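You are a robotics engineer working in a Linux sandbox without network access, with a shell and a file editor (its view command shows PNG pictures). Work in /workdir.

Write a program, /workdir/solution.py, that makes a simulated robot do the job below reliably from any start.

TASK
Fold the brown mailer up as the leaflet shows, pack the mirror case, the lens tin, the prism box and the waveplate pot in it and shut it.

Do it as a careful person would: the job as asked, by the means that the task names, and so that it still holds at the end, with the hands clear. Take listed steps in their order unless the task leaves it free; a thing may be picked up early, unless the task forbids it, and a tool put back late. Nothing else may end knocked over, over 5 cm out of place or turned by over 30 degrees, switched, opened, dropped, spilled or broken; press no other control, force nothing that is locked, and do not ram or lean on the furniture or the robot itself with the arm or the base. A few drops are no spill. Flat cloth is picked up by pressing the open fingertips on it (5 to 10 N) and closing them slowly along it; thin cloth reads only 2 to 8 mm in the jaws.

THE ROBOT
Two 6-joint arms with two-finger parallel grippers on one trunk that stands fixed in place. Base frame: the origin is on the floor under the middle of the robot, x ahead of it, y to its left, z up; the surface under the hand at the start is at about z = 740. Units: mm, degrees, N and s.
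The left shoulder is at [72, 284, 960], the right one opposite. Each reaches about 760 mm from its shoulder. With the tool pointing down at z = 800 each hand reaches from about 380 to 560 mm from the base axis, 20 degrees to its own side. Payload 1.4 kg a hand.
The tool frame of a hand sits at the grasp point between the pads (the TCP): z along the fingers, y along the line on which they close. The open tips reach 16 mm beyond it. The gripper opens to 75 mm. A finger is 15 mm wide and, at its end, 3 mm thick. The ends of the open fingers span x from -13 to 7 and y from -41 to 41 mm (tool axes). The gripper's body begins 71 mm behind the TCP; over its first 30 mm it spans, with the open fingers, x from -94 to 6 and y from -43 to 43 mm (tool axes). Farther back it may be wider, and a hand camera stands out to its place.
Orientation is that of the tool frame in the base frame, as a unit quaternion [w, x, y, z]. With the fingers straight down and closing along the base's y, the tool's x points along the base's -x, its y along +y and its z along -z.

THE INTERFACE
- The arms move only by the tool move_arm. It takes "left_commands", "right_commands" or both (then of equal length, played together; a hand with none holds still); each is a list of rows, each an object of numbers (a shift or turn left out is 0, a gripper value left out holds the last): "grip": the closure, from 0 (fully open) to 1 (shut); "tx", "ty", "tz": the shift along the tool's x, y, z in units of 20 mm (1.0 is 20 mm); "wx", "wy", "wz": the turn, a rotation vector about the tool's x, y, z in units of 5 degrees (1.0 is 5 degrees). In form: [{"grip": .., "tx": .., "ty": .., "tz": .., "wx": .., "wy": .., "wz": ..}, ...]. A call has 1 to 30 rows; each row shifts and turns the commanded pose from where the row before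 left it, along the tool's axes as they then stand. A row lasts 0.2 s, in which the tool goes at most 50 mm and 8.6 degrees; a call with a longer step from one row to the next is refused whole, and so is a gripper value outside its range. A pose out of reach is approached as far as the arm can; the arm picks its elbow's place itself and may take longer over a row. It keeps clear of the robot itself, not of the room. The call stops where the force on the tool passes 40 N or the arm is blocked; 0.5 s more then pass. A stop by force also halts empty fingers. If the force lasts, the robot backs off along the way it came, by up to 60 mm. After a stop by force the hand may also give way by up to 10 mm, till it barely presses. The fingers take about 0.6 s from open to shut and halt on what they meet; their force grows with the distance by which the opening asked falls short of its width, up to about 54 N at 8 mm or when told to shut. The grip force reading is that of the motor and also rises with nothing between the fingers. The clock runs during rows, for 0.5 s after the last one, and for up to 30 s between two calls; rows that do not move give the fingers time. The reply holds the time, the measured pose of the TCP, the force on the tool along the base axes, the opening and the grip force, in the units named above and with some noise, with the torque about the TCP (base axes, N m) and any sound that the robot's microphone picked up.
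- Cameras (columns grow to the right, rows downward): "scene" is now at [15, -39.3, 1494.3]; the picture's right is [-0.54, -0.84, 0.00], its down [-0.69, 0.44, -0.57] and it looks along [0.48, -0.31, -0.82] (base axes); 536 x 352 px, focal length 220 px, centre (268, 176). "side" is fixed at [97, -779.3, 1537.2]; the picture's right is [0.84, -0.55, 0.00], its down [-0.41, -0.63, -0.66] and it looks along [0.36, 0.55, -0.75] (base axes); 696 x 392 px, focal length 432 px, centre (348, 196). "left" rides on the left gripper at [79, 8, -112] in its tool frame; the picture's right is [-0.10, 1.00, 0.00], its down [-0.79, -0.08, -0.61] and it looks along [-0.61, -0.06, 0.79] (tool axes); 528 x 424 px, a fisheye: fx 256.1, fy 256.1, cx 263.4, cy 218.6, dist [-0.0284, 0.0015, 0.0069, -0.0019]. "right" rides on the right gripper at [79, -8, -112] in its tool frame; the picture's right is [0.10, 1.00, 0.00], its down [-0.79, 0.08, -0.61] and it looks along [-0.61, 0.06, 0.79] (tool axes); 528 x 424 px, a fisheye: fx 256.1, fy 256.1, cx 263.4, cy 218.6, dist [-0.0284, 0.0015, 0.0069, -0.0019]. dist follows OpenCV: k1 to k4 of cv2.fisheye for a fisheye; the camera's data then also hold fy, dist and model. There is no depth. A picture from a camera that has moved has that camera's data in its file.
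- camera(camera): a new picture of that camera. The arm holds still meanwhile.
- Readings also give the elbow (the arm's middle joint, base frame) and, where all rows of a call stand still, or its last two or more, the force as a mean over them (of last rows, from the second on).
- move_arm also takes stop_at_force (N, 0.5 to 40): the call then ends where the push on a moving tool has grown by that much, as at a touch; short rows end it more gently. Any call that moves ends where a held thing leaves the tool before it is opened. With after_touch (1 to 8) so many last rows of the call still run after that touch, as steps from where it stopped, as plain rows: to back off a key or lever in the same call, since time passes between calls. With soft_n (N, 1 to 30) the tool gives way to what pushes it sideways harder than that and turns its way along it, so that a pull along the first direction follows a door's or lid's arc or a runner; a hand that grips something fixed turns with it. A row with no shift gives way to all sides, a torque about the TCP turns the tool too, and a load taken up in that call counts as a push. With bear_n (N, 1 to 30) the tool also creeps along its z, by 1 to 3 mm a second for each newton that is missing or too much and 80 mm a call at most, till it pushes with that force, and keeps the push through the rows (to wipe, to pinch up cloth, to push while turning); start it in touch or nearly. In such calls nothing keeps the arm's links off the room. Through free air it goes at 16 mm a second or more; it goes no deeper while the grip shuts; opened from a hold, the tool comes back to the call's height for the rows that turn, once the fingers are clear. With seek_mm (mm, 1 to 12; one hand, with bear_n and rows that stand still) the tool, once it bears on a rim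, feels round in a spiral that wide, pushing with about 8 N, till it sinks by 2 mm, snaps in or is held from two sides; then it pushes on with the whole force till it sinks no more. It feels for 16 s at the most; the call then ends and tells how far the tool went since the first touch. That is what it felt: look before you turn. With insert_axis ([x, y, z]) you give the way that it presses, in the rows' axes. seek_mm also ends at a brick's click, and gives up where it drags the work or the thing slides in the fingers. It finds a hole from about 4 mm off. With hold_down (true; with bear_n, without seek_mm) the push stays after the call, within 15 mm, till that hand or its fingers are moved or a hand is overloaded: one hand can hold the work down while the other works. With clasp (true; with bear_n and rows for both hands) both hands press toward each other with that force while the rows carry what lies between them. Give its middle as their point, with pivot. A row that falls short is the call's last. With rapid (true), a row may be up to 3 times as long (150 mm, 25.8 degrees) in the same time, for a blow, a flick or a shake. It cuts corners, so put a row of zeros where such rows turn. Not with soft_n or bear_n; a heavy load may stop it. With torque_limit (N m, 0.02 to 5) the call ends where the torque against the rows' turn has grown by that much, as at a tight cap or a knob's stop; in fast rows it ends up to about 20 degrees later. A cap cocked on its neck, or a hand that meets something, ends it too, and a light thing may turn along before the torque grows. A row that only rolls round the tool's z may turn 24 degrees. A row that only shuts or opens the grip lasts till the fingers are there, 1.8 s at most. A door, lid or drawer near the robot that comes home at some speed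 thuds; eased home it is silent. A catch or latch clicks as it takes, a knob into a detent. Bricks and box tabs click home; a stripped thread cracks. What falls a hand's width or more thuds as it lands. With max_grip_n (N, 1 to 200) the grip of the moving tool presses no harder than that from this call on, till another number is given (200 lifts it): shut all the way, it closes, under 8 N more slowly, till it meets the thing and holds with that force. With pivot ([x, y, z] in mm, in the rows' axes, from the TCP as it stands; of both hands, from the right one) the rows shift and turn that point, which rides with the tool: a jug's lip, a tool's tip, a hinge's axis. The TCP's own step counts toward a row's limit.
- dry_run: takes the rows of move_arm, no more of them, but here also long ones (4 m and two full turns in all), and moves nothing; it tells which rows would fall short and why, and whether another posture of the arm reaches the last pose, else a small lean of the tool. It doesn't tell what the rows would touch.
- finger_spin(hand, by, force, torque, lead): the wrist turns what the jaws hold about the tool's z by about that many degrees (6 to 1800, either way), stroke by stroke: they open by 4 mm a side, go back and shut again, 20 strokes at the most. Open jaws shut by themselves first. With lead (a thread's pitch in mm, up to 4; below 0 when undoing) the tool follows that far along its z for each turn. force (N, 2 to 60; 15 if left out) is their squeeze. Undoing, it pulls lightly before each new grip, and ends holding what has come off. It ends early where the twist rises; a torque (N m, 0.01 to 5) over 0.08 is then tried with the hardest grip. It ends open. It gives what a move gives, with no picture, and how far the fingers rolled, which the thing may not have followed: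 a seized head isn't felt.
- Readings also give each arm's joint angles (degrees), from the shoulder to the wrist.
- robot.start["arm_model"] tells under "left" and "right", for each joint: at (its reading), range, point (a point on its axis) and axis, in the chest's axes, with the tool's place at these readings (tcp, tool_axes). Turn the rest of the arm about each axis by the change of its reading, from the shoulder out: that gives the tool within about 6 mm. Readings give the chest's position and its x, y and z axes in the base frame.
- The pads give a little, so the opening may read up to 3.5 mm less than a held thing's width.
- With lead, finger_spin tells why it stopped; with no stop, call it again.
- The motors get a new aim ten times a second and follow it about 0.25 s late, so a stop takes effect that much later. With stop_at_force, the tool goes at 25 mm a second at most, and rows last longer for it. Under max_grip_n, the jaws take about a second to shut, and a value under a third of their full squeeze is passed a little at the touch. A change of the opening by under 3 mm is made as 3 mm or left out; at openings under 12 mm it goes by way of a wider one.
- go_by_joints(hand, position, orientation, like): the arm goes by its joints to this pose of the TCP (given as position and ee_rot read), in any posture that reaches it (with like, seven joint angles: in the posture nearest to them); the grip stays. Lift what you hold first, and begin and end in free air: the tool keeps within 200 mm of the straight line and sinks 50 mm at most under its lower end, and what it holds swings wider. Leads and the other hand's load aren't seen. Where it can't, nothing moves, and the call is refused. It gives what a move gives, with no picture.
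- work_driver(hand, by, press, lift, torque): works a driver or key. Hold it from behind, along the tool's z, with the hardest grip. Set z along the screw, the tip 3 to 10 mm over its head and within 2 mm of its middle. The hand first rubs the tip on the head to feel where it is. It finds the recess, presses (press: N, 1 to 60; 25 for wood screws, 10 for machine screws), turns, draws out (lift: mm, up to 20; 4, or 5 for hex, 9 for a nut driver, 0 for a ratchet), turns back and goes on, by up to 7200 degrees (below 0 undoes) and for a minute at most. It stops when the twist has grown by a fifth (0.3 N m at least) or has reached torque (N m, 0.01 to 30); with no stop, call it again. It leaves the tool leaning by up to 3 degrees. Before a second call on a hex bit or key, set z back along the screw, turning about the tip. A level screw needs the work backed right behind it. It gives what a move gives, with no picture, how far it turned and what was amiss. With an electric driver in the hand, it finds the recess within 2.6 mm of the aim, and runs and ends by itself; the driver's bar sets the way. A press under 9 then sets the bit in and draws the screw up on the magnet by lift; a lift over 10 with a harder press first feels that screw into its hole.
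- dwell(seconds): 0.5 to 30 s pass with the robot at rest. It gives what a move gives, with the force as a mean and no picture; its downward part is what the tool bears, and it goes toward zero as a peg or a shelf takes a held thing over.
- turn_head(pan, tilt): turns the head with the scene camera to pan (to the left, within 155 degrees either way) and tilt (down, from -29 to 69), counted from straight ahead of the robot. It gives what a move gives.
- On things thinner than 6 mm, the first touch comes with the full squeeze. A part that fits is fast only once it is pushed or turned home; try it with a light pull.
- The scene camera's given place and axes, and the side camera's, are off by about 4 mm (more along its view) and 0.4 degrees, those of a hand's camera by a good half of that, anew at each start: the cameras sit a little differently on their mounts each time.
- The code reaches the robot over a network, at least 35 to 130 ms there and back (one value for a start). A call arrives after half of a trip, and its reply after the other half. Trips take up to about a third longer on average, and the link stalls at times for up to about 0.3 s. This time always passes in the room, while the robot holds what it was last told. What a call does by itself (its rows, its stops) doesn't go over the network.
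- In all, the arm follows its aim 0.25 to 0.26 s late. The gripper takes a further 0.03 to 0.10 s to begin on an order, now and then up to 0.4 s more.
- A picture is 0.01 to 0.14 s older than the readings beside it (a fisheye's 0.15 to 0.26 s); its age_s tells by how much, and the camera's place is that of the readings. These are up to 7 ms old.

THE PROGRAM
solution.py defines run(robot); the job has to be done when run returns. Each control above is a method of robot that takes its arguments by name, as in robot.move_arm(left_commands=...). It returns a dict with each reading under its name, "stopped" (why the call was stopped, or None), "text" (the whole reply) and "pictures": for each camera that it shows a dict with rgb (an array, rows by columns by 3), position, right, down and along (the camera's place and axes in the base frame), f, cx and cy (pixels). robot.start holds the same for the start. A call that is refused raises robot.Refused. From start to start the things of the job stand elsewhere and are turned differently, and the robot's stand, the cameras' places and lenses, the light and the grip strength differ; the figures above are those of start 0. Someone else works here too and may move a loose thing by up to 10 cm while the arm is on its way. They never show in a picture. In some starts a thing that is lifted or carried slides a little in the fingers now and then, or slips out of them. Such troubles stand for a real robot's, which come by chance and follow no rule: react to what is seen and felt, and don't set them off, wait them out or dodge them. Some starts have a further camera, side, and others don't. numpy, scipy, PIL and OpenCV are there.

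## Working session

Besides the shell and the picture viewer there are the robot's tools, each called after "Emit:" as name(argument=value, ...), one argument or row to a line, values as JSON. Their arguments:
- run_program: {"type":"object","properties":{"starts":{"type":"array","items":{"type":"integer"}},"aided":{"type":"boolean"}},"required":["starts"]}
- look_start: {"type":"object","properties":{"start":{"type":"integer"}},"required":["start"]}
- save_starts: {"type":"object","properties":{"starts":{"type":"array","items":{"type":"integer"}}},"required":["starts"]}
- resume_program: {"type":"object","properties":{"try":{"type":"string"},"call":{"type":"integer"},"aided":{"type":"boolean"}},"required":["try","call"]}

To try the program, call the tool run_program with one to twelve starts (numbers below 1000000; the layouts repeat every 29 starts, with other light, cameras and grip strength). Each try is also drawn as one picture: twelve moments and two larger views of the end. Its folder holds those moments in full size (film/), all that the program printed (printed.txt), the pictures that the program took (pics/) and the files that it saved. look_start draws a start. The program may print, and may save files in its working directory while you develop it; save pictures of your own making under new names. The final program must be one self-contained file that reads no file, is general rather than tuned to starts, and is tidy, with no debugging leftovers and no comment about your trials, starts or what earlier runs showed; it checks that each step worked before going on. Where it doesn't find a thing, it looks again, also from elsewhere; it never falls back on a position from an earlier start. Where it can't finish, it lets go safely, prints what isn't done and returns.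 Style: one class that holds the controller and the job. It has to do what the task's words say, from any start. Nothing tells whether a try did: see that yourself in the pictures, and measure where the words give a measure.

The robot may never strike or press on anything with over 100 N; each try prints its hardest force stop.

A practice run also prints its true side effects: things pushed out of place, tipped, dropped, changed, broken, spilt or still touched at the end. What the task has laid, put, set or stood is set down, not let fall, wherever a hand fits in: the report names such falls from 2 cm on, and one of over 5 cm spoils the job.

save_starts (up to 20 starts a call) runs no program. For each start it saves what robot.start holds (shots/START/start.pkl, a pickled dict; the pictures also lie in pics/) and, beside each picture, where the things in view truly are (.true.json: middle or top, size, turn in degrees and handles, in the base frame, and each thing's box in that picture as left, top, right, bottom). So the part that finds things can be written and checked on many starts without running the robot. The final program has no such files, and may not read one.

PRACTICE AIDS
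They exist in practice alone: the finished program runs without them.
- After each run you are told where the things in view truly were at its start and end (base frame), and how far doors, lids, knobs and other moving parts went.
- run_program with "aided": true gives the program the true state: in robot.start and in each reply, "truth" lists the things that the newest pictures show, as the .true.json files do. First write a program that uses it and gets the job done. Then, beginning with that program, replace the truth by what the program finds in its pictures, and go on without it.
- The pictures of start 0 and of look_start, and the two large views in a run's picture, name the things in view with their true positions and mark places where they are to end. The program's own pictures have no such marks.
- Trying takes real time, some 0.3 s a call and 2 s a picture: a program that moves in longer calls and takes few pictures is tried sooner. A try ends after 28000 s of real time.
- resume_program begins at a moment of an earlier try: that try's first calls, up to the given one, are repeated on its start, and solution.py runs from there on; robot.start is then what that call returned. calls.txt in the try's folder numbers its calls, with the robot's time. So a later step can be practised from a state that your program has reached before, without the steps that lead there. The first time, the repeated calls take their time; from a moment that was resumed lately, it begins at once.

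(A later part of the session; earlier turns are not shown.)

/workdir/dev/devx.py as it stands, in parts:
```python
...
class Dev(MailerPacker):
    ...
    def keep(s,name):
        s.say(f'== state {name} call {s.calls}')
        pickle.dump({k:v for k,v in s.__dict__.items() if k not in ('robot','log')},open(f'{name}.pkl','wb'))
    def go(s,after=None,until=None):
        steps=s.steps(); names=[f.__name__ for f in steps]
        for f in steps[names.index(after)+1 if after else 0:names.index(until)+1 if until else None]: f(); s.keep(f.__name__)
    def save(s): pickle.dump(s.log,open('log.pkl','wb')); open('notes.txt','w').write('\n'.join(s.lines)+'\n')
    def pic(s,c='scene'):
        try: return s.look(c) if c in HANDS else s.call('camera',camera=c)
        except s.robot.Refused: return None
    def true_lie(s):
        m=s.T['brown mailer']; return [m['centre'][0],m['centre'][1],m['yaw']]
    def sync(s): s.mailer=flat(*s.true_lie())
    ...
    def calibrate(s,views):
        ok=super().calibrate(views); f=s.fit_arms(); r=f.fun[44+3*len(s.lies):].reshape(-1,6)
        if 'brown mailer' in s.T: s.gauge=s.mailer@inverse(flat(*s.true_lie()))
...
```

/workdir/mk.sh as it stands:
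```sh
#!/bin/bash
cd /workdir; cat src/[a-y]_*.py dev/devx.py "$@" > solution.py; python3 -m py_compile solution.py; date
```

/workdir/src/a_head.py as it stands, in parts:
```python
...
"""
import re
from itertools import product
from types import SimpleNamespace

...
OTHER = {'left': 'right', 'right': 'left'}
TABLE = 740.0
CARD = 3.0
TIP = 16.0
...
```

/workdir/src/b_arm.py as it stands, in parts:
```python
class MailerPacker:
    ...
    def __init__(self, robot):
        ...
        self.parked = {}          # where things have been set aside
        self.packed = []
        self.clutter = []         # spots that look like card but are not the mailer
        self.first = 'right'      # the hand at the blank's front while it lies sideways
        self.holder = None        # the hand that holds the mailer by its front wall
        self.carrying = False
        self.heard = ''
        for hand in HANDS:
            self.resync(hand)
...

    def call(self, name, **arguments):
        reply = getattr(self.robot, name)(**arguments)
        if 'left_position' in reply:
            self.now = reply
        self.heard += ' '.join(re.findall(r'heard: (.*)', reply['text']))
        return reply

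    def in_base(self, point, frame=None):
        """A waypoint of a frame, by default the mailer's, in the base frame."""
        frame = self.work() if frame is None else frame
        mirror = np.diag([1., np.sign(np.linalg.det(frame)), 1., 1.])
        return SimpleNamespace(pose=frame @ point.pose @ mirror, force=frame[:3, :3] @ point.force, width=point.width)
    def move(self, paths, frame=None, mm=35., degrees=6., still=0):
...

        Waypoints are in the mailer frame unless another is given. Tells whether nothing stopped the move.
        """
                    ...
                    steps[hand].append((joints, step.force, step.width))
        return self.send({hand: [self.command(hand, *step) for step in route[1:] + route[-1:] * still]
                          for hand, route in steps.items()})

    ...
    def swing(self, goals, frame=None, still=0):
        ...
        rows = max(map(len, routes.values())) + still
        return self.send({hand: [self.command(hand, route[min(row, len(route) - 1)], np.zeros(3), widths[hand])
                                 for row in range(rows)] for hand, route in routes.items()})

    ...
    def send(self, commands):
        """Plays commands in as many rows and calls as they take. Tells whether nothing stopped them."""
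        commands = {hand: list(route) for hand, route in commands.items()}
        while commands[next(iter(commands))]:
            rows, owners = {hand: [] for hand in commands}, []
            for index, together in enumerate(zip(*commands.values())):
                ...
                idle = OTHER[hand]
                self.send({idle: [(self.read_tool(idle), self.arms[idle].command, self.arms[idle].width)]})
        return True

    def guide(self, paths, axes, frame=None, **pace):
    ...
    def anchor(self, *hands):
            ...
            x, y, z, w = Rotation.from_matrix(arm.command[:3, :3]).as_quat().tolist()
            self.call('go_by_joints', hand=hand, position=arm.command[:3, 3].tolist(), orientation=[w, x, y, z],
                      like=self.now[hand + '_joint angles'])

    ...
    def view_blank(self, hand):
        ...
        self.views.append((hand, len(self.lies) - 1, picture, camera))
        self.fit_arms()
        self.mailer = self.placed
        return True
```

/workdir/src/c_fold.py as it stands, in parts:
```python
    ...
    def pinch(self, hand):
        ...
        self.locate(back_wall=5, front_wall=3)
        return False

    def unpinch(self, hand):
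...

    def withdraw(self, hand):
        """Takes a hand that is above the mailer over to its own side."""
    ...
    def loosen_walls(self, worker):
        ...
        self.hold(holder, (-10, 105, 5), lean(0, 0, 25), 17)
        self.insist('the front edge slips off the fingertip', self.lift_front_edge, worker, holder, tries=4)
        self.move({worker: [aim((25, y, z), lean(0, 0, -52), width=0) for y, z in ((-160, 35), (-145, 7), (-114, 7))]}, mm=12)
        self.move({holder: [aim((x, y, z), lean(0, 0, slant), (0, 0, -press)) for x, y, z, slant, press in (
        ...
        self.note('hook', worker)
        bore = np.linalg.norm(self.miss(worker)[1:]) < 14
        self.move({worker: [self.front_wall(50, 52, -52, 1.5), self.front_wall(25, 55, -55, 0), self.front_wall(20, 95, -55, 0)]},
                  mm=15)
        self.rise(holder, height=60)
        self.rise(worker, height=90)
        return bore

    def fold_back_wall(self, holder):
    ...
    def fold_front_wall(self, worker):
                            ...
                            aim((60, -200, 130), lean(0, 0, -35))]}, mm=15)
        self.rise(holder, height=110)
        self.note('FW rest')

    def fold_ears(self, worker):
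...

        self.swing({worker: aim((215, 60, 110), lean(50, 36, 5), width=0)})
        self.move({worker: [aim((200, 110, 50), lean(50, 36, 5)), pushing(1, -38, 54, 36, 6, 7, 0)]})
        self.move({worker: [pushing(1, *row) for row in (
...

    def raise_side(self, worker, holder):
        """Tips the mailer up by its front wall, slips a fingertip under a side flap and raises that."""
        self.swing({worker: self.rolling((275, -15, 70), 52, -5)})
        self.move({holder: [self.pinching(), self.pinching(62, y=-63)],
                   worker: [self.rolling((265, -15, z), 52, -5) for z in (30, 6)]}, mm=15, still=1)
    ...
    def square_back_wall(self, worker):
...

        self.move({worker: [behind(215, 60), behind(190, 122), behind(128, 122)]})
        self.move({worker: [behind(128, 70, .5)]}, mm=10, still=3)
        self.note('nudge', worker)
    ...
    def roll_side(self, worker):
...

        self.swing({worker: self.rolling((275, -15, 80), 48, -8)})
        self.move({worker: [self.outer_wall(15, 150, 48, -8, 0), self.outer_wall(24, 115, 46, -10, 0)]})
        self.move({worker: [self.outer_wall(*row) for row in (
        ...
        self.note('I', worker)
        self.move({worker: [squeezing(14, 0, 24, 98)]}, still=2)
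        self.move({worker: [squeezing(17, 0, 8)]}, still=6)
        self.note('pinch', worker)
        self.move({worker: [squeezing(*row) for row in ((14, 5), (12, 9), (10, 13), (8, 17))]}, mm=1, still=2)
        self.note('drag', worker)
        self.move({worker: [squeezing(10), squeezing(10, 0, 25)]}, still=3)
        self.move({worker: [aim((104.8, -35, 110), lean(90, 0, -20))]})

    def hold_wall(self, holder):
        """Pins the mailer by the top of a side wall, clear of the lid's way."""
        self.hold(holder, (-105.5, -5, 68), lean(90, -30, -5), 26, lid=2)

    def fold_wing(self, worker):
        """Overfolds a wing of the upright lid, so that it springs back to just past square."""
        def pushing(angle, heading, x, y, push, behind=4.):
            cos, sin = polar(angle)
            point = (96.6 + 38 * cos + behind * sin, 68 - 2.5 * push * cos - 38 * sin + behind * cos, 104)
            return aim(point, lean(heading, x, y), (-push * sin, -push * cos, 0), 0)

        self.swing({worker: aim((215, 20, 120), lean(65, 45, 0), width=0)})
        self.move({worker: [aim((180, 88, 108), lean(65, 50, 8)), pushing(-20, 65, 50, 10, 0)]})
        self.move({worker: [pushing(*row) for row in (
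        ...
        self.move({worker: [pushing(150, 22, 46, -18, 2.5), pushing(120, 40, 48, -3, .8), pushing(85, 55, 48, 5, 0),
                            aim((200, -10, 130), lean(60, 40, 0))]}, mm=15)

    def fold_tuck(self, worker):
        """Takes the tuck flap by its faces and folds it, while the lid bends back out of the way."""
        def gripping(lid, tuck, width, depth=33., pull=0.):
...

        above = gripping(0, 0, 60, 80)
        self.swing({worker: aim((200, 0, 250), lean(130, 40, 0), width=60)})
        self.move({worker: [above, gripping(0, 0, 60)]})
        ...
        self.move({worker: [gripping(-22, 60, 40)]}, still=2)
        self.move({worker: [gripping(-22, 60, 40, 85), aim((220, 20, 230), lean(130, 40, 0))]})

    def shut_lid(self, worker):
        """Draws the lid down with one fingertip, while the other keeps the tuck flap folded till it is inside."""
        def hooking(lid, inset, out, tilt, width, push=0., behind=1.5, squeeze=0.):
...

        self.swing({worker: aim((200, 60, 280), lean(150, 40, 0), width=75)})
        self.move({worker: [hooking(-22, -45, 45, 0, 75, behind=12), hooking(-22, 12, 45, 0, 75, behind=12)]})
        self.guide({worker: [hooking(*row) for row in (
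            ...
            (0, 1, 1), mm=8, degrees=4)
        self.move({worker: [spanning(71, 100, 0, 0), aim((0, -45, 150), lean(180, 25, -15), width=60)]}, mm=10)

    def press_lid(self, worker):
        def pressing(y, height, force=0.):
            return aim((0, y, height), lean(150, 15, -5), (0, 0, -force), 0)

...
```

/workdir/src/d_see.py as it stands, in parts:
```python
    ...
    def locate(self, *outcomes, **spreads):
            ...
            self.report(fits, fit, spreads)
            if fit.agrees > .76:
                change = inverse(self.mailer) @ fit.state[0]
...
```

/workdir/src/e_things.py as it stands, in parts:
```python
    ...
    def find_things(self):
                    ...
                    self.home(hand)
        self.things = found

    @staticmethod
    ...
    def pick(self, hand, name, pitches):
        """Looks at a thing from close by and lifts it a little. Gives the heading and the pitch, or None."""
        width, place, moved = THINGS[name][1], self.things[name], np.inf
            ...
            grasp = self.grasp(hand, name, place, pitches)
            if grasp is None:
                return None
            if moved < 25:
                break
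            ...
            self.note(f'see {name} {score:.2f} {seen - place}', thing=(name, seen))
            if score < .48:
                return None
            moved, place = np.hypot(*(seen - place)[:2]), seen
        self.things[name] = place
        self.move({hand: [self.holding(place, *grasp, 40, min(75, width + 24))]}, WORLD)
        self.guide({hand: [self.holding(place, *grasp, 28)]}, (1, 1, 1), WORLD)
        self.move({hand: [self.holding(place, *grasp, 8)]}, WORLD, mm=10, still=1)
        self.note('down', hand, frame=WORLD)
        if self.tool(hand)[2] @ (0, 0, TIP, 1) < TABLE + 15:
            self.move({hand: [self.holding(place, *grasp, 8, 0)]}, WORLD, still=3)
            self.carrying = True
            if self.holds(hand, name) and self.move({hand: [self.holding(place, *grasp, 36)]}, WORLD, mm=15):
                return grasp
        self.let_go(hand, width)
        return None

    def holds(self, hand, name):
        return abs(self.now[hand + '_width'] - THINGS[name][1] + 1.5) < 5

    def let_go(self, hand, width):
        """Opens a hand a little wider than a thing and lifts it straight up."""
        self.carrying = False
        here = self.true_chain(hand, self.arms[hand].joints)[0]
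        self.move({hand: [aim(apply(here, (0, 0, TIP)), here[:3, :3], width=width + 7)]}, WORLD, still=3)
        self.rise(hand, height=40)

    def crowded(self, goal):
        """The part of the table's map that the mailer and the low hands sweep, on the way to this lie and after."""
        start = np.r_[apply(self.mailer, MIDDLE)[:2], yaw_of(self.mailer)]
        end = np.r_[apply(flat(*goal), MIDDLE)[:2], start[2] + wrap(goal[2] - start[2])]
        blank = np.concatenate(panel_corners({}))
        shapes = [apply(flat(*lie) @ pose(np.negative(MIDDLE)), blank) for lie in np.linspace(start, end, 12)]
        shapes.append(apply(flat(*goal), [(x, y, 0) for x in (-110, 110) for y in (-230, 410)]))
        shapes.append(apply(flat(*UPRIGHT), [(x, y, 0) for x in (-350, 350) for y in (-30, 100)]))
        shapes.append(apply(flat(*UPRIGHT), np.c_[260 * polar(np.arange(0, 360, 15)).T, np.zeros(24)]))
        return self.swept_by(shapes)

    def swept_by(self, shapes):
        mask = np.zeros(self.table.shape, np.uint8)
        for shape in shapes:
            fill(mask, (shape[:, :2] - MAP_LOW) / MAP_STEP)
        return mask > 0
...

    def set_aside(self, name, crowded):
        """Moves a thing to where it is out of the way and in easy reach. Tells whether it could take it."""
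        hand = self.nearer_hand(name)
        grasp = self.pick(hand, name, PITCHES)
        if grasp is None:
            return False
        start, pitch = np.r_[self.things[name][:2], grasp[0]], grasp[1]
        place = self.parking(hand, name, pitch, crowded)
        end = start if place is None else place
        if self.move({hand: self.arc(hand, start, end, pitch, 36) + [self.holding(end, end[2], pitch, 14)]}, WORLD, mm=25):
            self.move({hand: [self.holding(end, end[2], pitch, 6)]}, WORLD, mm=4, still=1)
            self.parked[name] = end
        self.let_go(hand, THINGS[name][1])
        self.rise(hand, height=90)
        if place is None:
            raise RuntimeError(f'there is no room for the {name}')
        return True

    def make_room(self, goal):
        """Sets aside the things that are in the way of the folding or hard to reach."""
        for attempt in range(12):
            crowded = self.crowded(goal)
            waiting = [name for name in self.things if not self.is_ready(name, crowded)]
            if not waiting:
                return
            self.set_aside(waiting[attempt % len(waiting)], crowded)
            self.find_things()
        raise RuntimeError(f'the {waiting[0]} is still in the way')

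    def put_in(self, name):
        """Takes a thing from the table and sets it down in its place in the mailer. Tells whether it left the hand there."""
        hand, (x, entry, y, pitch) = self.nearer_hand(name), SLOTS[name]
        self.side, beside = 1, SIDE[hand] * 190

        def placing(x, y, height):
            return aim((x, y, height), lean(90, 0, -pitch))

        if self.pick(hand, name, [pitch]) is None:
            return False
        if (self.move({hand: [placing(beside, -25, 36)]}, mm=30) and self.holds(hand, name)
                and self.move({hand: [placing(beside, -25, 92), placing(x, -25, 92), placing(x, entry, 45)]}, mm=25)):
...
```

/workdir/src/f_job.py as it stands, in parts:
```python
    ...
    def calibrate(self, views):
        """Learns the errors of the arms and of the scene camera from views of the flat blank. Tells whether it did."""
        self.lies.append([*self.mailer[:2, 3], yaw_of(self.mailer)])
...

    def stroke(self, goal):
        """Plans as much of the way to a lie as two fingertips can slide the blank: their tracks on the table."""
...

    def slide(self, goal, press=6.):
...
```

```bash
cd /workdir && cat > tmp/t5.py <<'EOF'
exec(open('/workdir/tmp/lib.py').read())
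for run in sorted(glob.glob('/workdir/runs/0[56]*')):
    if not os.path.exists(run+'/notes.txt'): continue
    N=[l for l in open(run+'/notes.txt') if l.startswith('drag')]
    if not N: continue
    L=load(run)
    for l in N:
        c=int(l.split('#')[1].split()[0]); h='right' if '| r' in l else 'left'
        print(run[14:],h,[(e['call']-c,round(e['now'][h+'_position'][2]),e['now'][h+'_width'],e['now'][h+'_finger_force'],'click' in e['reply']['text']) for e in L if c-3<=e['call']<=c])
L=load('/workdir/runs/061_start8'); s=blank(8); e=L[140]; s.things=e['things']; print(s.things)
for h in HANDS: s.arms[h].errors=np.r_[e['errors'][h],0,0,0]
for k in range(2):
  p=s.things['prism box']; print(s.grasp('right','prism box',p,PITCHES), p)
  for hd in (p[2],p[2]-180):
    for pitch in (-15,-28,-36,-45):
        for z in (7,90):
            w=s.holding(p,hd,pitch,z); q,m=s.posture('right',w.pose); sp=s.spheres('right',q)[21:]
            print(tidy(f"  {hd:.0f} {pitch} {z} {q.round()} miss {m:.1f} wrist {np.hypot(*(apply(w.pose,(-44,0,-250))-s.arms['right'].points[0])[:2]):.0f} plate {(plate_distances(sp[:,:3])-sp[:,3]).min():.0f}")) if m<5 else 0
  s.arms['right'].errors=ERROR_MEAN.copy(); s.things['prism box']=np.r_[L[-1]['T']['prism box']['centre'][:2],L[-1]['T']['prism box']['yaw']]
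EOF
python3 tmp/t5.py
```

```text
056_start24 right [(-3, 776, 40.5, 0.6, False), (-2, 777, 24.0, 1.1, False), (-1, 778, 9.0, 10.4, False), (0, 764, 9.3, 12.6, True)]
056_start24 left [(-3, 771, 42.3, 0.1, False), (-2, 771, 24.3, 0.0, False), (-1, 775, 8.7, 0.1, False), (0, 759, 8.7, 0.4, False)]
057_start24 left [(-3, 774, 39.9, 0.6, False), (-2, 774, 23.4, 4.9, False), (-1, 775, 9.0, 17.5, False), (0, 770, 9.0, 18.3, True)]
058_start0 right [(-3, 773, 39.6, 1.7, False), (-2, 773, 25.6, 9.3, False), (-1, 774, 9.2, 8.7, False), (0, 760, 9.2, 8.7, True)]
058_start0 left [(-3, 777, 24.2, 1.5, False), (-2, 777, 24.2, 1.4, False), (-1, 777, 9.2, 5.4, False), (0, 759, 9.2, 5.8, True)]
061_start12 right [(-3, 769, 23.9, 1.2, False), (-2, 769, 23.9, 0.5, False), (-1, 770, 8.5, 46.9, False), (0, 768, 8.5, 46.9, False)]
{'waveplate pot': array([ 283.7, -452.1,   22.7]), 'mirror case': array([371. , 434.8,  24.1]), 'lens tin': array([482. , 415.8,  53. ]), 'prism box': array([ 172. , -332.1,  166.9])}
None [ 172.  -332.1  166.9]
 167 -45 7 [168 62 168 -2 90 0] miss 2.4 wrist 103 plate -21
 -13 -15 7 [-13 21 146 25 91 -2] miss 0.0 wrist 228 plate -21
 -13 -15 90 [-13 2 140 49 91 -2] miss 0.0 wrist 228 plate -4
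 -13 -28 7 [-13 34 134 37 91 -1] miss 0.0 wrist 280 plate -14
 -13 -28 90 [-13 17 131 56 92 -2] miss 0.0 wrist 280 plate 3
 -13 -36 7 [-12 42 126 44 92 -1] miss 0.0 wrist 308 plate -4
 -13 -36 90 [-13 26 126 61 92 -1] miss 0.0 wrist 308 plate 7
 -13 -45 7 [-12 51 118 52 92 -1] miss 0.0 wrist 336 plate 18
 -13 -45 90 [-12 35 120 67 92 -1] miss 0.0 wrist 336 plate 10
(np.float64(-8.999999999999993), -36) [ 192. -333.   -9.]
 -9 -15 7 [-12 23 141 31 91 -3] miss 0.0 wrist 247 plate -21
 -9 -15 90 [-12 6 135 53 91 -3] miss 0.0 wrist 247 plate 19
 -9 -28 7 [-12 36 129 43 91 -2] miss 0.0 wrist 300 plate -5
 -9 -28 90 [-12 21 126 62 91 -2] miss 0.0 wrist 300 plate 23
 -9 -36 7 [-11 44 121 51 92 -2] miss 0.0 wrist 328 plate 15
 -9 -36 90 [-11 29 120 67 91 -2] miss 0.0 wrist 328 plate 25
 -9 -45 7 [-11 53 113 60 92 -2] miss 0.0 wrist 355 plate 39
 -9 -45 90 [-11 38 114 73 92 -2] miss 0.0 wrist 355 plate 26
```

```bash
cd /workdir && cp -r src old/src_ctx7 && python3 - <<'EOF'
exec(open('tmp/ed.py').read())
# ---- head
sub('src/a_head.py',"import re\nfrom itertools","import re\nfrom contextlib import suppress\nfrom itertools")
sub('src/a_head.py',"        self.carrying = False\n        self.heard = ''\n","        self.carrying = None      # the hand that carries a thing, the thing, where it lay and the hand's pitch\n        self.clicks = 0\n")
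sub('src/a_head.py',"        self.packed = []\n","        self.packed = []\n        self.table = None         # the bare part of the table's map\n")
# ---- arms
between('src/b_arm.py',"    def call(self","    def in_base",'''    def call(self, name, **arguments):
        try:
            reply = getattr(self.robot, name)(**arguments)
        except self.robot.Refused as refusal:
            raise RuntimeError(f'{name} was refused: {refusal}') from refusal
        if 'left_position' in reply:
            self.now = reply
        self.clicks += ' '.join(re.findall(r'heard: (.*)', reply['text'])).count('click')
        return reply

''')
sub('src/b_arm.py',"unless another is given. Tells whether nothing stopped the move.","unless another is given.")
sub('src/b_arm.py',"        return self.send({hand: [self.command(hand, *step) for step in route[1:] + route[-1:] * still]\n                          for","        self.send({hand: [self.command(hand, *step) for step in route[1:] + route[-1:] * still]\n                   for")
sub('src/b_arm.py',"        return self.send({hand: [self.command(hand, route[min(row, len(route) - 1)], np.zeros(3), widths[hand])\n                                 for","        self.send({hand: [self.command(hand, route[min(row, len(route) - 1)], np.zeros(3), widths[hand])\n                          for")
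sub('src/b_arm.py',"as many rows and calls as they take. Tells whether nothing stopped them.\"\"\"","as many rows and calls as they take.\n\n        Card that springs out of the jaws stops a call as if something were lost, and the rest is sent again.\n        \"\"\"")
sub('src/b_arm.py',"                return False\n            done","                raise RuntimeError(reply['stopped'] or 'a pose is out of reach')\n            done")
sub('src/b_arm.py',"self.arms[idle].width)]})\n        return True\n","self.arms[idle].width)]})\n")
sub('src/b_arm.py',"""            self.call('go_by_joints', hand=hand, position=arm.command[:3, 3].tolist(), orientation=[w, x, y, z],
                      like=self.now[hand + '_joint angles'])""","""            with suppress(RuntimeError):
                self.call('go_by_joints', hand=hand, position=arm.command[:3, 3].tolist(), orientation=[w, x, y, z],
                          like=self.now[hand + '_joint angles'])""")
# ---- folding
sub('src/c_fold.py',"""        self.insist('the front edge slips off the fingertip', self.lift_front_edge, worker, holder, tries=4)
""","""        if not any(self.lift_front_edge(worker, holder) for _ in range(4)):
            raise RuntimeError('the front edge slips off the fingertip')
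""")
sub('src/c_fold.py',"""        bore = np.linalg.norm(self.miss(worker)[1:]) < 14
""","""        if np.linalg.norm(self.miss(worker)[1:]) > 14:
            raise RuntimeError('the fingertip is not under the front wall')
""")
sub('src/c_fold.py',"        self.rise(worker, height=90)\n        return bore\n","        self.rise(worker, height=90)\n")
sub('src/c_fold.py',"""        self.rise(holder, height=110)
        self.note('FW rest')""","""        self.rise(holder, height=110)
        self.home()
        self.note('FW rest')""")
between('src/c_fold.py',"        self.move({worker: [squeezing(14, 0, 24, 98)]}","    def hold_wall",'''        self.move({worker: [squeezing(14, 0, 24, 98)]}, still=2)
        # The fingers have to slide down the outer wall while they take the inner one along, so the squeeze must be mild.
        self.clicks, width = 0, 7.5
        for _ in range(4):
            self.move({worker: [squeezing(17, 0, width)]}, still=6)
            squeeze = self.now[worker + '_finger_force']
            self.note(f'pinch {squeeze}', worker)
            self.move({worker: [squeezing(*row) for row in ((14, 5), (12, 9), (10, 13), (8, 18))]}, mm=1, still=2)
            self.note('drag', worker)
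            self.move({worker: [squeezing(13), squeezing(13, 0, 22)]}, still=3)
            if self.clicks > 1:
                break
            width -= 1.5 * (squeeze < 22)
        self.move({worker: [aim((104.8, -35, 110), lean(90, 0, -20))]})
        if self.clicks:
            self.angles.update({f'{worker} outer wall': 90, f'{worker} wall top': 85, f'{worker} inner wall': 95,
                                'back wall': 89, 'front wall': 90})
            self.locked.append(worker)
        self.withdraw(worker)

''')
sub('src/a_head.py',"        self.packed = []\n","        self.locked = []          # the sides whose tabs have clicked home\n        self.packed = []\n")
sub('src/c_fold.py',"    def withdraw(self, hand):",'''    def take_hold(self, worker):
        """Pins the mailer by its front wall with the other hand, for this hand to work on its side."""
        if self.holder != OTHER[worker]:
            self.release()
            worker, holder = self.assign(worker)
            self.locate(back_wall=5, front_wall=3, lid=2)
            if not any(self.pinch(holder) for _ in range(3)):
                raise RuntimeError('the front wall does not come between the fingers')
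            self.holder = holder
        if not self.lies_at(UPRIGHT + (5, 0, 0), 20, 6):
            self.carry(self.holder, UPRIGHT + (10, 0, 0))
            self.locate(place=6, back_wall=8, front_wall=2)

    def release(self):
        if self.holder:
            self.unpinch(self.holder)
            self.withdraw(self.holder)
            self.holder = None

    def lies_at(self, goal, mm, degrees):
        return np.hypot(*self.mailer[:2, 3] - goal[:2]) < mm and abs(wrap(goal[2] - yaw_of(self.mailer))) < degrees

    def withdraw(self, hand):''')
sub('src/c_fold.py',"        self.swing({worker: aim((215, 60, 110), lean(50, 36, 5), width=0)})\n","        self.take_hold(worker)\n        self.swing({worker: aim((215, 60, 110), lean(50, 36, 5), width=0)})\n")
sub('src/c_fold.py',"    def raise_side(self, worker, holder):","    def raise_side(self, worker):")
sub('src/c_fold.py',"        self.swing({worker: self.rolling((275, -15, 70), 52, -5)})\n","        holder = OTHER[worker]\n        self.take_hold(worker)\n        self.swing({worker: self.rolling((275, -15, 70), 52, -5)})\n")
sub('src/c_fold.py',"        self.move({worker: [behind(215, 60), behind(190, 122), behind(128, 122)]})\n","        self.take_hold(worker)\n        self.swing({worker: behind(235, 20)})\n        self.move({worker: [behind(215, 60), behind(190, 122), behind(128, 122)]})\n")
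sub('src/c_fold.py',"        self.swing({worker: self.rolling((275, -15, 80), 48, -8)})\n","        if worker in self.locked:\n            return\n        self.take_hold(worker)\n        self.swing({worker: self.rolling((275, -15, 80), 48, -8)})\n")
sub('src/c_fold.py',"        self.swing({worker: aim((215, 20, 120), lean(65, 45, 0), width=0)})\n","""        self.straighten()
        worker, holder = self.assign(worker)
        if self.packed:
            self.hold_wall(holder)
        else:
            self.hold(holder, (-42, -24, 5), lean(0, -14, -4), 19, lid=2)
        self.swing({worker: aim((215, 20, 120), lean(65, 45, 0), width=0)})
""")
sub('src/c_fold.py',"                            aim((200, -10, 130), lean(60, 40, 0))]}, mm=15)\n","                            aim((200, -10, 130), lean(60, 40, 0))]}, mm=15)\n        self.rise(holder, height=130)\n        self.withdraw(holder)\n")
sub('src/c_fold.py',"        above = gripping(0, 0, 60, 80)\n","        self.straighten()\n        worker, holder = self.assign(worker)\n        self.hold_wall(holder)\n        above = gripping(0, 0, 60, 80)\n")
sub('src/c_fold.py',"aim((220, 20, 230), lean(130, 40, 0))]})\n","aim((220, 20, 230), lean(130, 40, 0))]})\n        self.rise(holder, height=130)\n        self.home()\n")
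sub('src/c_fold.py',"        self.swing({worker: aim((200, 60, 280), lean(150, 40, 0), width=75)})\n","        self.straighten()\n        worker, holder = self.assign(worker)\n        self.hold_wall(holder)\n        self.swing({worker: aim((200, 60, 280), lean(150, 40, 0), width=75)})\n")
sub('src/c_fold.py',"lean(180, 25, -15), width=60)]}, mm=10)\n","lean(180, 25, -15), width=60)]}, mm=10)\n        self.press_lid(worker)\n        self.rise(holder, height=130)\n        self.home()\n")
sub('src/c_fold.py',"    def hold_wall(self, holder):",'''    def straighten(self):
        """Brings the box back to the table's middle if it has strayed, and lets go of its front wall."""
        if not self.lies_at(UPRIGHT, *((0, 0) if self.holder else (16, 5))):
            self.take_hold(OTHER[self.holder or self.first])
            self.carry(self.holder, UPRIGHT)
            self.release()
            self.locate(lid=4, left_wing=5, right_wing=5)

    def hold_wall(self, holder):''')
sub('src/d_see.py',"if fit.agrees > .76:","if fit.agrees > .7:")
# ---- things
between('src/e_things.py',"        self.things[name] = place\n        self.move({hand: [self.holding(place, *grasp, 40","    def crowded",'''        self.things[name] = place
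        self.move({hand: [self.holding(place, *grasp, 40, min(75, width + 24))]}, WORLD)
        self.guide({hand: [self.holding(place, *grasp, 28)]}, (1, 1, 1), WORLD)
        self.move({hand: [self.holding(place, *grasp, 8)]}, WORLD, mm=10, still=1)
        self.note('down', hand, frame=WORLD)
        if self.tool(hand)[2] @ (0, 0, TIP, 1) > TABLE + 15:
            raise RuntimeError(f'the fingers do not get down beside the {name}')
        self.move({hand: [self.holding(place, *grasp, 8, 0)]}, WORLD, still=3)
        self.carrying = hand, name, np.r_[place[:2], grasp[0]], grasp[1]
        self.bear([self.holding(place, *grasp, 36)], WORLD, mm=15)
        return True

    def holds(self):
        hand, name = self.carrying[:2]
        return abs(self.now[hand + '_width'] - THINGS[name][1] + 1.5) < 5

    def bear(self, path, frame=None, **pace):
        """Carries the thing that is held along waypoints, and checks that it is still there."""
        self.move({self.carrying[0]: path}, frame, **pace)
        if not self.holds():
            raise RuntimeError(f'the {self.carrying[1]} is not in the fingers')

    def let_go(self):
        """Opens the carrying hand a little wider than its thing and lifts it straight up."""
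        (hand, name, *_), self.carrying = self.carrying, None
        here = self.true_chain(hand, self.arms[hand].joints)[0]
        self.move({hand: [aim(apply(here, (0, 0, TIP)), here[:3, :3], width=THINGS[name][1] + 7)]}, WORLD, still=3)
        self.rise(hand, height=40)

    def set_down(self, place):
        """Lowers the thing that is held onto the table at a place [x, y, heading]."""
        hand, _, _, pitch = self.carrying
        self.bear([self.holding(place, place[2], pitch, 14)], WORLD, mm=25)
        self.bear([self.holding(place, place[2], pitch, 6)], WORLD, mm=4, still=1)
        self.let_go()
        self.rise(hand, height=90)

''')
sub('src/e_things.py',"lifts it a little. Gives the heading and the pitch, or None.","lifts it a little. Tells whether it found a way to take it.")
sub('src/e_things.py',"            if grasp is None:\n                return None\n            if moved","            if grasp is None:\n                return False\n            if moved")
sub('src/e_things.py',"            if score < .48:\n                return None\n","            if score < .48:\n                return False\n")
between('src/e_things.py',"    def set_aside(self",None,'''    def set_aside(self, name, crowded):
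        """Moves a thing to where it is out of the way and in easy reach. Tells whether it could take it."""
        if not self.pick(self.nearer_hand(name), name, PITCHES):
            return False
        hand, _, start, pitch = self.carrying
        place = self.parking(hand, name, pitch, crowded)
        if place is None:
            raise RuntimeError(f'there is no room for the {name}')
        self.bear(self.arc(hand, start, place, pitch, 36), WORLD, mm=25)
        self.parked[name] = place
        self.set_down(place)
        return True

    def make_ready(self, name):
        """Shifts a thing that has come to lie where it cannot be taken for packing, or else its nearest neighbour."""
        crowded = self.swept_by([apply(self.mailer, [(x, y, 0) for x in (-200, 200) for y in (-150, 150)])])
        place = self.parked[name] = self.things[name]
        if not self.is_ready(name, crowded):
            for other in sorted(self.things, key=lambda other: np.hypot(*(self.things[other] - place)[:2])):
                if self.set_aside(other, crowded):
                    break
            self.find_things()

    def leave_box(self, hand, pitch):
        """Takes a hand out of the open box, forward from under the wings and over its side wall."""
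        self.rise(hand, height=40)
        self.move({hand: [aim((x, -25, 100), lean(90, 0, -pitch)) for x in (self.tip(hand)[0], SIDE[hand] * 190)]}, mm=30)

    def put_in(self, name):
        """Takes a thing from the table and sets it down in its place in the box."""
        def placing(x, y, height):
            return aim((x, y, height), lean(90, 0, -pitch))

        self.straighten()
        self.find_things()
        if name in self.things:
            self.locate(lid=2, tuck_flap=3)
            self.make_ready(name)
        if name not in self.things:
            return
        hand, (x, entry, y, pitch) = self.nearer_hand(name), SLOTS[name]
        self.side, beside = 1, SIDE[hand] * 190
        if not self.pick(hand, name, [pitch]):
            raise RuntimeError(f'the {name} cannot be taken')
        self.bear([placing(beside, -25, 36)], mm=30)
        self.packed.append(name)
        self.bear([placing(beside, -25, 92), placing(x, -25, 92), placing(x, entry, 45)], mm=25)
        self.guide({hand: [placing(x, entry, 38)]}, (1, 1, 0))
        self.bear([placing(x, entry, 16), placing(x, y, 16), placing(x, y, 9)], mm=6, still=1)
        self.note('placed', hand)
        if self.miss(hand)[2] > 12:
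            raise RuntimeError(f'the {name} does not get down to the floor')
        self.let_go()
        self.leave_box(hand, pitch)
        self.note('packed', thing=(name, apply(self.mailer, (x, y, 0))))

    def take_back(self):
        """Puts a thing that is still in the fingers after a mishap back where it lay."""
        hand, name, place, pitch = self.carrying
        if self.holds():
            if name in self.packed:
                self.leave_box(hand, pitch)
            self.bear([self.holding(place, place[2], pitch, 36)], WORLD, mm=25)
            self.set_down(place)
        else:
            self.let_go()
''')
sub('src/e_things.py',"        self.things = found\n","        self.things, self.packed = found, [name for name in self.packed if name not in found]\n")
# ---- job
between('src/f_job.py',"    def slide(self","        def touching",'''    def slide(self, goal, press=6.):
        """Presses two fingertips on the flat blank and slides it toward a lie."""
''')
sub('src/f_job.py',"        if arrived():\n            return True\n","")
between('src/f_job.py',"        self.locate(place=25)\n        return arrived()",None,'''        self.locate(place=25)

    def find_blank(self):
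        """Finds the flat blank, learns from it and chooses to which side its lid is to point."""
        self.survey()
        self.calibrate(FIRST_VIEWS)
        self.first = min(HANDS, key=lambda hand: abs(wrap(SIDEWAYS[hand][2] - yaw_of(self.mailer))))

    def clear_table(self):
        """Sets aside the things that are in the way of the folding or hard to reach."""
        self.find_things()
        self.table = self.bare_table()
        for attempt in range(8):
            crowded = self.crowded(SIDEWAYS[self.first])
            waiting = [name for name in self.things if not self.is_ready(name, crowded)]
            if waiting:
                self.set_aside(waiting[attempt % len(waiting)], crowded)
                self.find_things()

    def lay_out(self):
        """Slides the blank to the table's middle, with its lid to one side."""
        for _ in range(6):
            if self.lies_at(SIDEWAYS[self.first], 14, 4.5):
                self.calibrate(SECOND_VIEWS)
                return
            self.slide(SIDEWAYS[self.first])

    # ------------------------------------------------------------------ checks

    def blank_is_known(self):
        self.locate(place=25)
        return bool(self.views)

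    def table_is_clear(self):
        self.locate(place=25)
        crowded = self.crowded(SIDEWAYS[self.first])
        return len(self.things) == len(THINGS) and all(self.is_ready(name, crowded) for name in self.things)

    def blank_is_laid_out(self):
        self.locate()
        return self.lies_at(SIDEWAYS[self.first], 20, 6)

    def walls_are_loose(self, _):
        self.locate(*[creases(front_wall=front, back_wall=back) for front, back in ((28, 8), (5, 8), (0, 0))],
                    place=6, front_wall=6, back_wall=2)
        return self.angles['front wall'] > 14 and self.angles['back wall'] > 3

    def back_wall_stands(self, _):
        self.locate(*[creases(back_wall=angle, left_back_ear=-angle / 9, right_back_ear=-angle / 9) for angle in (86, 50, 8)],
                    front_wall=5, back_wall=10, lid=3)
        return self.angles['back wall'] > 78

    def front_wall_stands(self, _):
        self.locate(*[creases(front_wall=angle, left_front_ear=-angle / 9, right_front_ear=-angle / 9) for angle in (87, 55, 20)],
                    front_wall=10, back_wall=5, lid=2)
        return self.angles['front wall'] > 74

    def ears_are_in(self, worker):
        ears = f'{worker} front ear', f'{worker} back ear'
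        self.locate(dict.fromkeys(ears, 90), dict.fromkeys(ears, 0), place=6, back_wall=5)
        return self.angles[ears[1]] > 45

    def side_is_raised(self, worker):
        wall = f'{worker} outer wall'
        self.locate({wall: 40}, {wall: 0}, place=6, back_wall=3, **{wall: 8})
        return self.angles[wall] > 26

    def back_wall_is_square(self, _):
        self.locate(creases(back_wall=88), {}, place=4, back_wall=5)
        return self.angles['back wall'] > 85

    def side_is_locked(self, worker):
        panels = [f'{worker} {name}' for name in ('outer wall', 'wall top', 'inner wall')]
        self.locate(*[dict(zip(panels, angles)) for angles in ((90, 85, 95), (45, 50, 25), (40, 0, 0))], place=6, lid=2)
        return worker in self.locked and self.angles[panels[0]] > 80

    def wing_is_folded(self, worker):
        wing = f'{worker} wing'
        self.locate(*[{wing: angle} for angle in (102, 60, 5)], lid=4, **{wing: 10})
        return self.angles[wing] > 94

    def flap_is_folded(self, _):
        self.locate(creases(lid=-15, tuck_flap=55), {}, lid=6, tuck_flap=10)
        return self.angles['tuck flap'] > 35

    def is_packed(self, name):
        """A thing counts as packed once it has been taken over the box and is not seen outside that."""
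        self.find_things()
        self.locate(lid=3, tuck_flap=3, left_wing=6, right_wing=6)
        return name in self.packed

    def is_shut(self, _):
        self.locate(creases(lid=90, tuck_flap=90), creases(lid=45, tuck_flap=60), creases(lid=-10, tuck_flap=55), lid=8, tuck_flap=5)
        return self.angles['lid'] > 84

    # ------------------------------------------------------------------ the job

    def steps(self):
        """The steps in their order: what each is for, its action, its check and what both are given."""
        first, second = self.first, OTHER[self.first]
        return [
            ('find the blank', self.find_blank, self.blank_is_known),
            ('clear the table', self.clear_table, self.table_is_clear),
            ('lay the blank out', self.lay_out, self.blank_is_laid_out),
            ('loosen the walls', self.loosen_walls, self.walls_are_loose, first),
            ('stand the back wall up', self.fold_back_wall, self.back_wall_stands, first),
            ('stand the front wall up', self.fold_front_wall, self.front_wall_stands, first),
            *[(f'fold the {hand} ears in', self.fold_ears, self.ears_are_in, hand) for hand in (first, second)],
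            *[(f'raise the {hand} side', self.raise_side, self.side_is_raised, hand) for hand in (second, first)],
            ('square the back wall', self.square_back_wall, self.back_wall_is_square, first),
            *[(f'roll the {hand} side in', self.roll_side, self.side_is_locked, hand) for hand in (first, second)],
            *[(f'fold the {hand} wing', self.fold_wing, self.wing_is_folded, hand) for hand in (first, second)],
            ('fold the tuck flap', self.fold_tuck, self.flap_is_folded, second),
            *[(f'pack the {name}', self.put_in, self.is_packed, name) for name in SLOTS],
            ('shut the lid', self.shut_lid, self.is_shut, 'left'),
        ]

    def retreat(self):
        """Sets down what is carried, lets go of the mailer, draws the fingers out of it and takes both hands home."""
        with suppress(RuntimeError):
            if self.carrying:
                self.take_back()
        self.carrying = self.holder = None
        for hand in HANDS:
            tool, width = self.true_chain(hand, self.arms[hand].joints)[0], self.now[hand + '_width']
            width = min(75, width + 20) if width > .8 else 0
            with suppress(RuntimeError):
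                self.move({hand: [aim(apply(tool, (0, 0, TIP - 2)), tool[:3, :3], width=width)]}, WORLD, still=2)
                self.move({hand: [aim(apply(tool, (0, 0, TIP - 60)), tool[:3, :3])]}, WORLD, mm=15)
            with suppress(RuntimeError):
                self.rise(hand, height=120)
        self.home()

    def attempt(self, purpose, action, check, *arguments):
        """Tries a step once, and tells whether it has worked. After a mishap it frees the hands and looks again."""
        try:
            action(*arguments)
            return check(*arguments)
        except RuntimeError as mishap:
            print(f'Trying to {purpose}: {mishap}')
            self.note(f'MISHAP {purpose}: {mishap}')
        self.retreat()
        check(*arguments)
        return False

    def do_job(self):
        for number in range(len(self.steps())):
            step = self.steps()[number]
            try:
                if not any(self.attempt(*step) for _ in range(TRIES)):
                    raise RuntimeError(f'I could not {step[0]}')
            except RuntimeError as trouble:
                with suppress(RuntimeError):
                    self.retreat()
                print(f'Stopped: {trouble}. Not done:', '; '.join(step[0] for step in self.steps()[number:]))
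                return
        print('The mailer is folded, packed and shut.')
''')
sub('src/f_job.py',"from views of the flat blank. Tells whether it did.","from views of the flat blank.")
between('src/f_job.py',"        self.fit_arms()\n        if worked:","    def stroke",'''        self.fit_arms()
        if not worked:
            raise RuntimeError('the hand cameras have not seen the blank lie still')
        self.mailer = self.placed
        self.eye_error += self.fit_mailer(*self.glance(), self.mailer, {}, {'camera': 1}).eye

''')
sub('src/a_head.py',"TABLE = 740.0\n","TRIES = 4                 # how often a step is tried\nTABLE = 740.0\n")
# ---- dev
between('dev/devx.py',"    def go(s","    def save(s)",'''    def go(s,after=None,until=None):
        for k in range(0 if after is None else int(after)+1,len(s.steps()) if until is None else int(until)+1):
            st=s.steps()[k]
            for n in range(TRIES):
                if s.attempt(*st): break
                s.say(f'RETRY {st[0]} #{s.calls}')
            else: raise RuntimeError('could not '+st[0])
            s.keep(k)
''')
sub('dev/devx.py',"s.say(f'== state {name} call {s.calls}')","s.say(f'== state {name} {s.steps()[name][0]} call {s.calls}')")
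sub('dev/devx.py',"ok=super().calibrate(views); f=s.fit_arms()","ok=True; super().calibrate(views); f=s.fit_arms()")
sub('dev/devx.py',"except s.robot.Refused: return None","except RuntimeError: return None")
sub('tmp/dry.py',"s.heard+='click';","s.clicks+=2;")
sub('tmp/dry.py',"    def pack(s): pass\n","    def put_in(s,n): s.packed.append(n)\n    def find_things(s): pass\n")
sub('tmp/dry.py',"s.go('lay_out')","s.go(2)")
sub('tmp/dry.py',"def note(s,*a,**k): pass","def note(s,*a,**k): a[0].startswith('MISHAP') and print(a[0])")
sub('tmp/dry.py',"h+'_width':max(a.width,2)}","h+'_width':max(a.width,2),h+'_finger_force':10}")
sub('tmp/sum.py',"t.startswith(('ABORT','slipped','no view','anchor test','cal False'))","t.startswith(('ABORT','slipped','no view','MISHAP','RETRY'))")
sub('tmp/sum.py',"steps {','.join(steps)}","done {len(steps)}")
sub('tmp/reg.py',"; st=[int(l.split()[-1]) for l in open(run+'/notes.txt') if l.startswith('== state lay_out')]","")
sub('tmp/sum.py',"        if tag in ('BW max'","        if t.startswith('cal'): g=nums(t.split('gauge')[1]); show=np.hypot(*g[:2])>5 or max(g[3:])>2.5\n        if tag in ('drag','BW max'")
EOF
python3 tmp/dry.py 0 && ./mk.sh dev/full.py && cat dev/full.py && grep -n "self.heard\|insist\|make_room" solution.py
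```

```text
left time 3 202
right time 3 202
   ('shut_lid', 1014, 'left', 4) [0.0, 81.0, 81.0] self.swing({worker: aim((200, 60, 280), lean(150, 40, 0), width=75)})
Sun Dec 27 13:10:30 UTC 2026
def job(robot):
    dev(robot).go()
336:        self.heard = ''
449:        self.heard += ' '.join(re.findall(r'heard: (.*)', reply['text']))
814:        self.insist('the front edge slips off the fingertip', self.lift_front_edge, worker, holder, tries=4)
1386:    def make_room(self, goal):
1497:        self.insist('the hand cameras do not see the mailer', self.calibrate, FIRST_VIEWS)
1501:        self.make_room(SIDEWAYS[self.first])
1506:        self.insist('the mailer does not slide to the middle', self.slide, SIDEWAYS[self.first], tries=9)
1507:        self.insist('the hand cameras do not see the mailer', self.calibrate, SECOND_VIEWS)
1512:    def insist(trouble, step, *arguments, tries=3):
1523:            self.insist('the front wall does not come between the fingers', self.pinch, holder)
1546:        self.insist('the front wall does not come off the table', self.loosen_walls, self.first)
1550:        self.insist('the back wall does not stand', self.back_wall_stands)
1553:        self.insist('the front wall does not stand', self.front_wall_stands)
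1579:            self.insist(f'the {worker} side does not rise', self.side_is_raised, worker)
1580:        self.insist('the back wall does not stay upright', self.back_wall_is_square, worker)
1584:        self.heard = ''
1587:        if 'click' in self.heard:
1590:        return 'click' in self.heard
1593:        self.insist('a side wall does not click home', self.side_is_locked, self.first, tries=1)
1596:        self.insist('a side wall does not click home', self.side_is_locked, OTHER[self.first], tries=1)
1613:            self.insist(f'the {worker} wing does not stay folded', self.wing_is_folded, worker)
1625:        self.insist('the tuck flap does not stay folded', self.flap_is_folded, tries=2)
1655:            self.insist(f'the {name} is not packed', self.is_packed, name, tries=5)
1669:        self.insist('the lid does not stay shut', self.is_shut, tries=2)Traceback (most recent call last):
  File "<stdin>", line 4, in <module>
  File "<string>", line 3, in sub
AssertionError: ('/workdir/src/a_head.py', "        self.carrying = False\n        self.heard = ''\n")
```

```bash
cd /workdir && J=$(ls -dt /tmp/bash_jobs.$UID/* | head -3); for j in $J; do ls -la $j; done; diff -r src old/src_ctx7
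```

```text
total 16
drwx------ 2 agent agent 4096 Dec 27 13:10 .
drwx------ 3 agent agent 4096 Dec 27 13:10 ..
-rw-r--r-- 1 agent agent    5 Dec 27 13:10 pid
-rw-r--r-- 1 agent agent    0 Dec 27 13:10 stderr
-rw-r--r-- 1 agent agent    0 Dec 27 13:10 stdout
-rw-r--r-- 1 agent agent  312 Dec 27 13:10 waiter
diff -r src/a_head.py old/src_ctx7/a_head.py
7d6
< from contextlib import suppress
```

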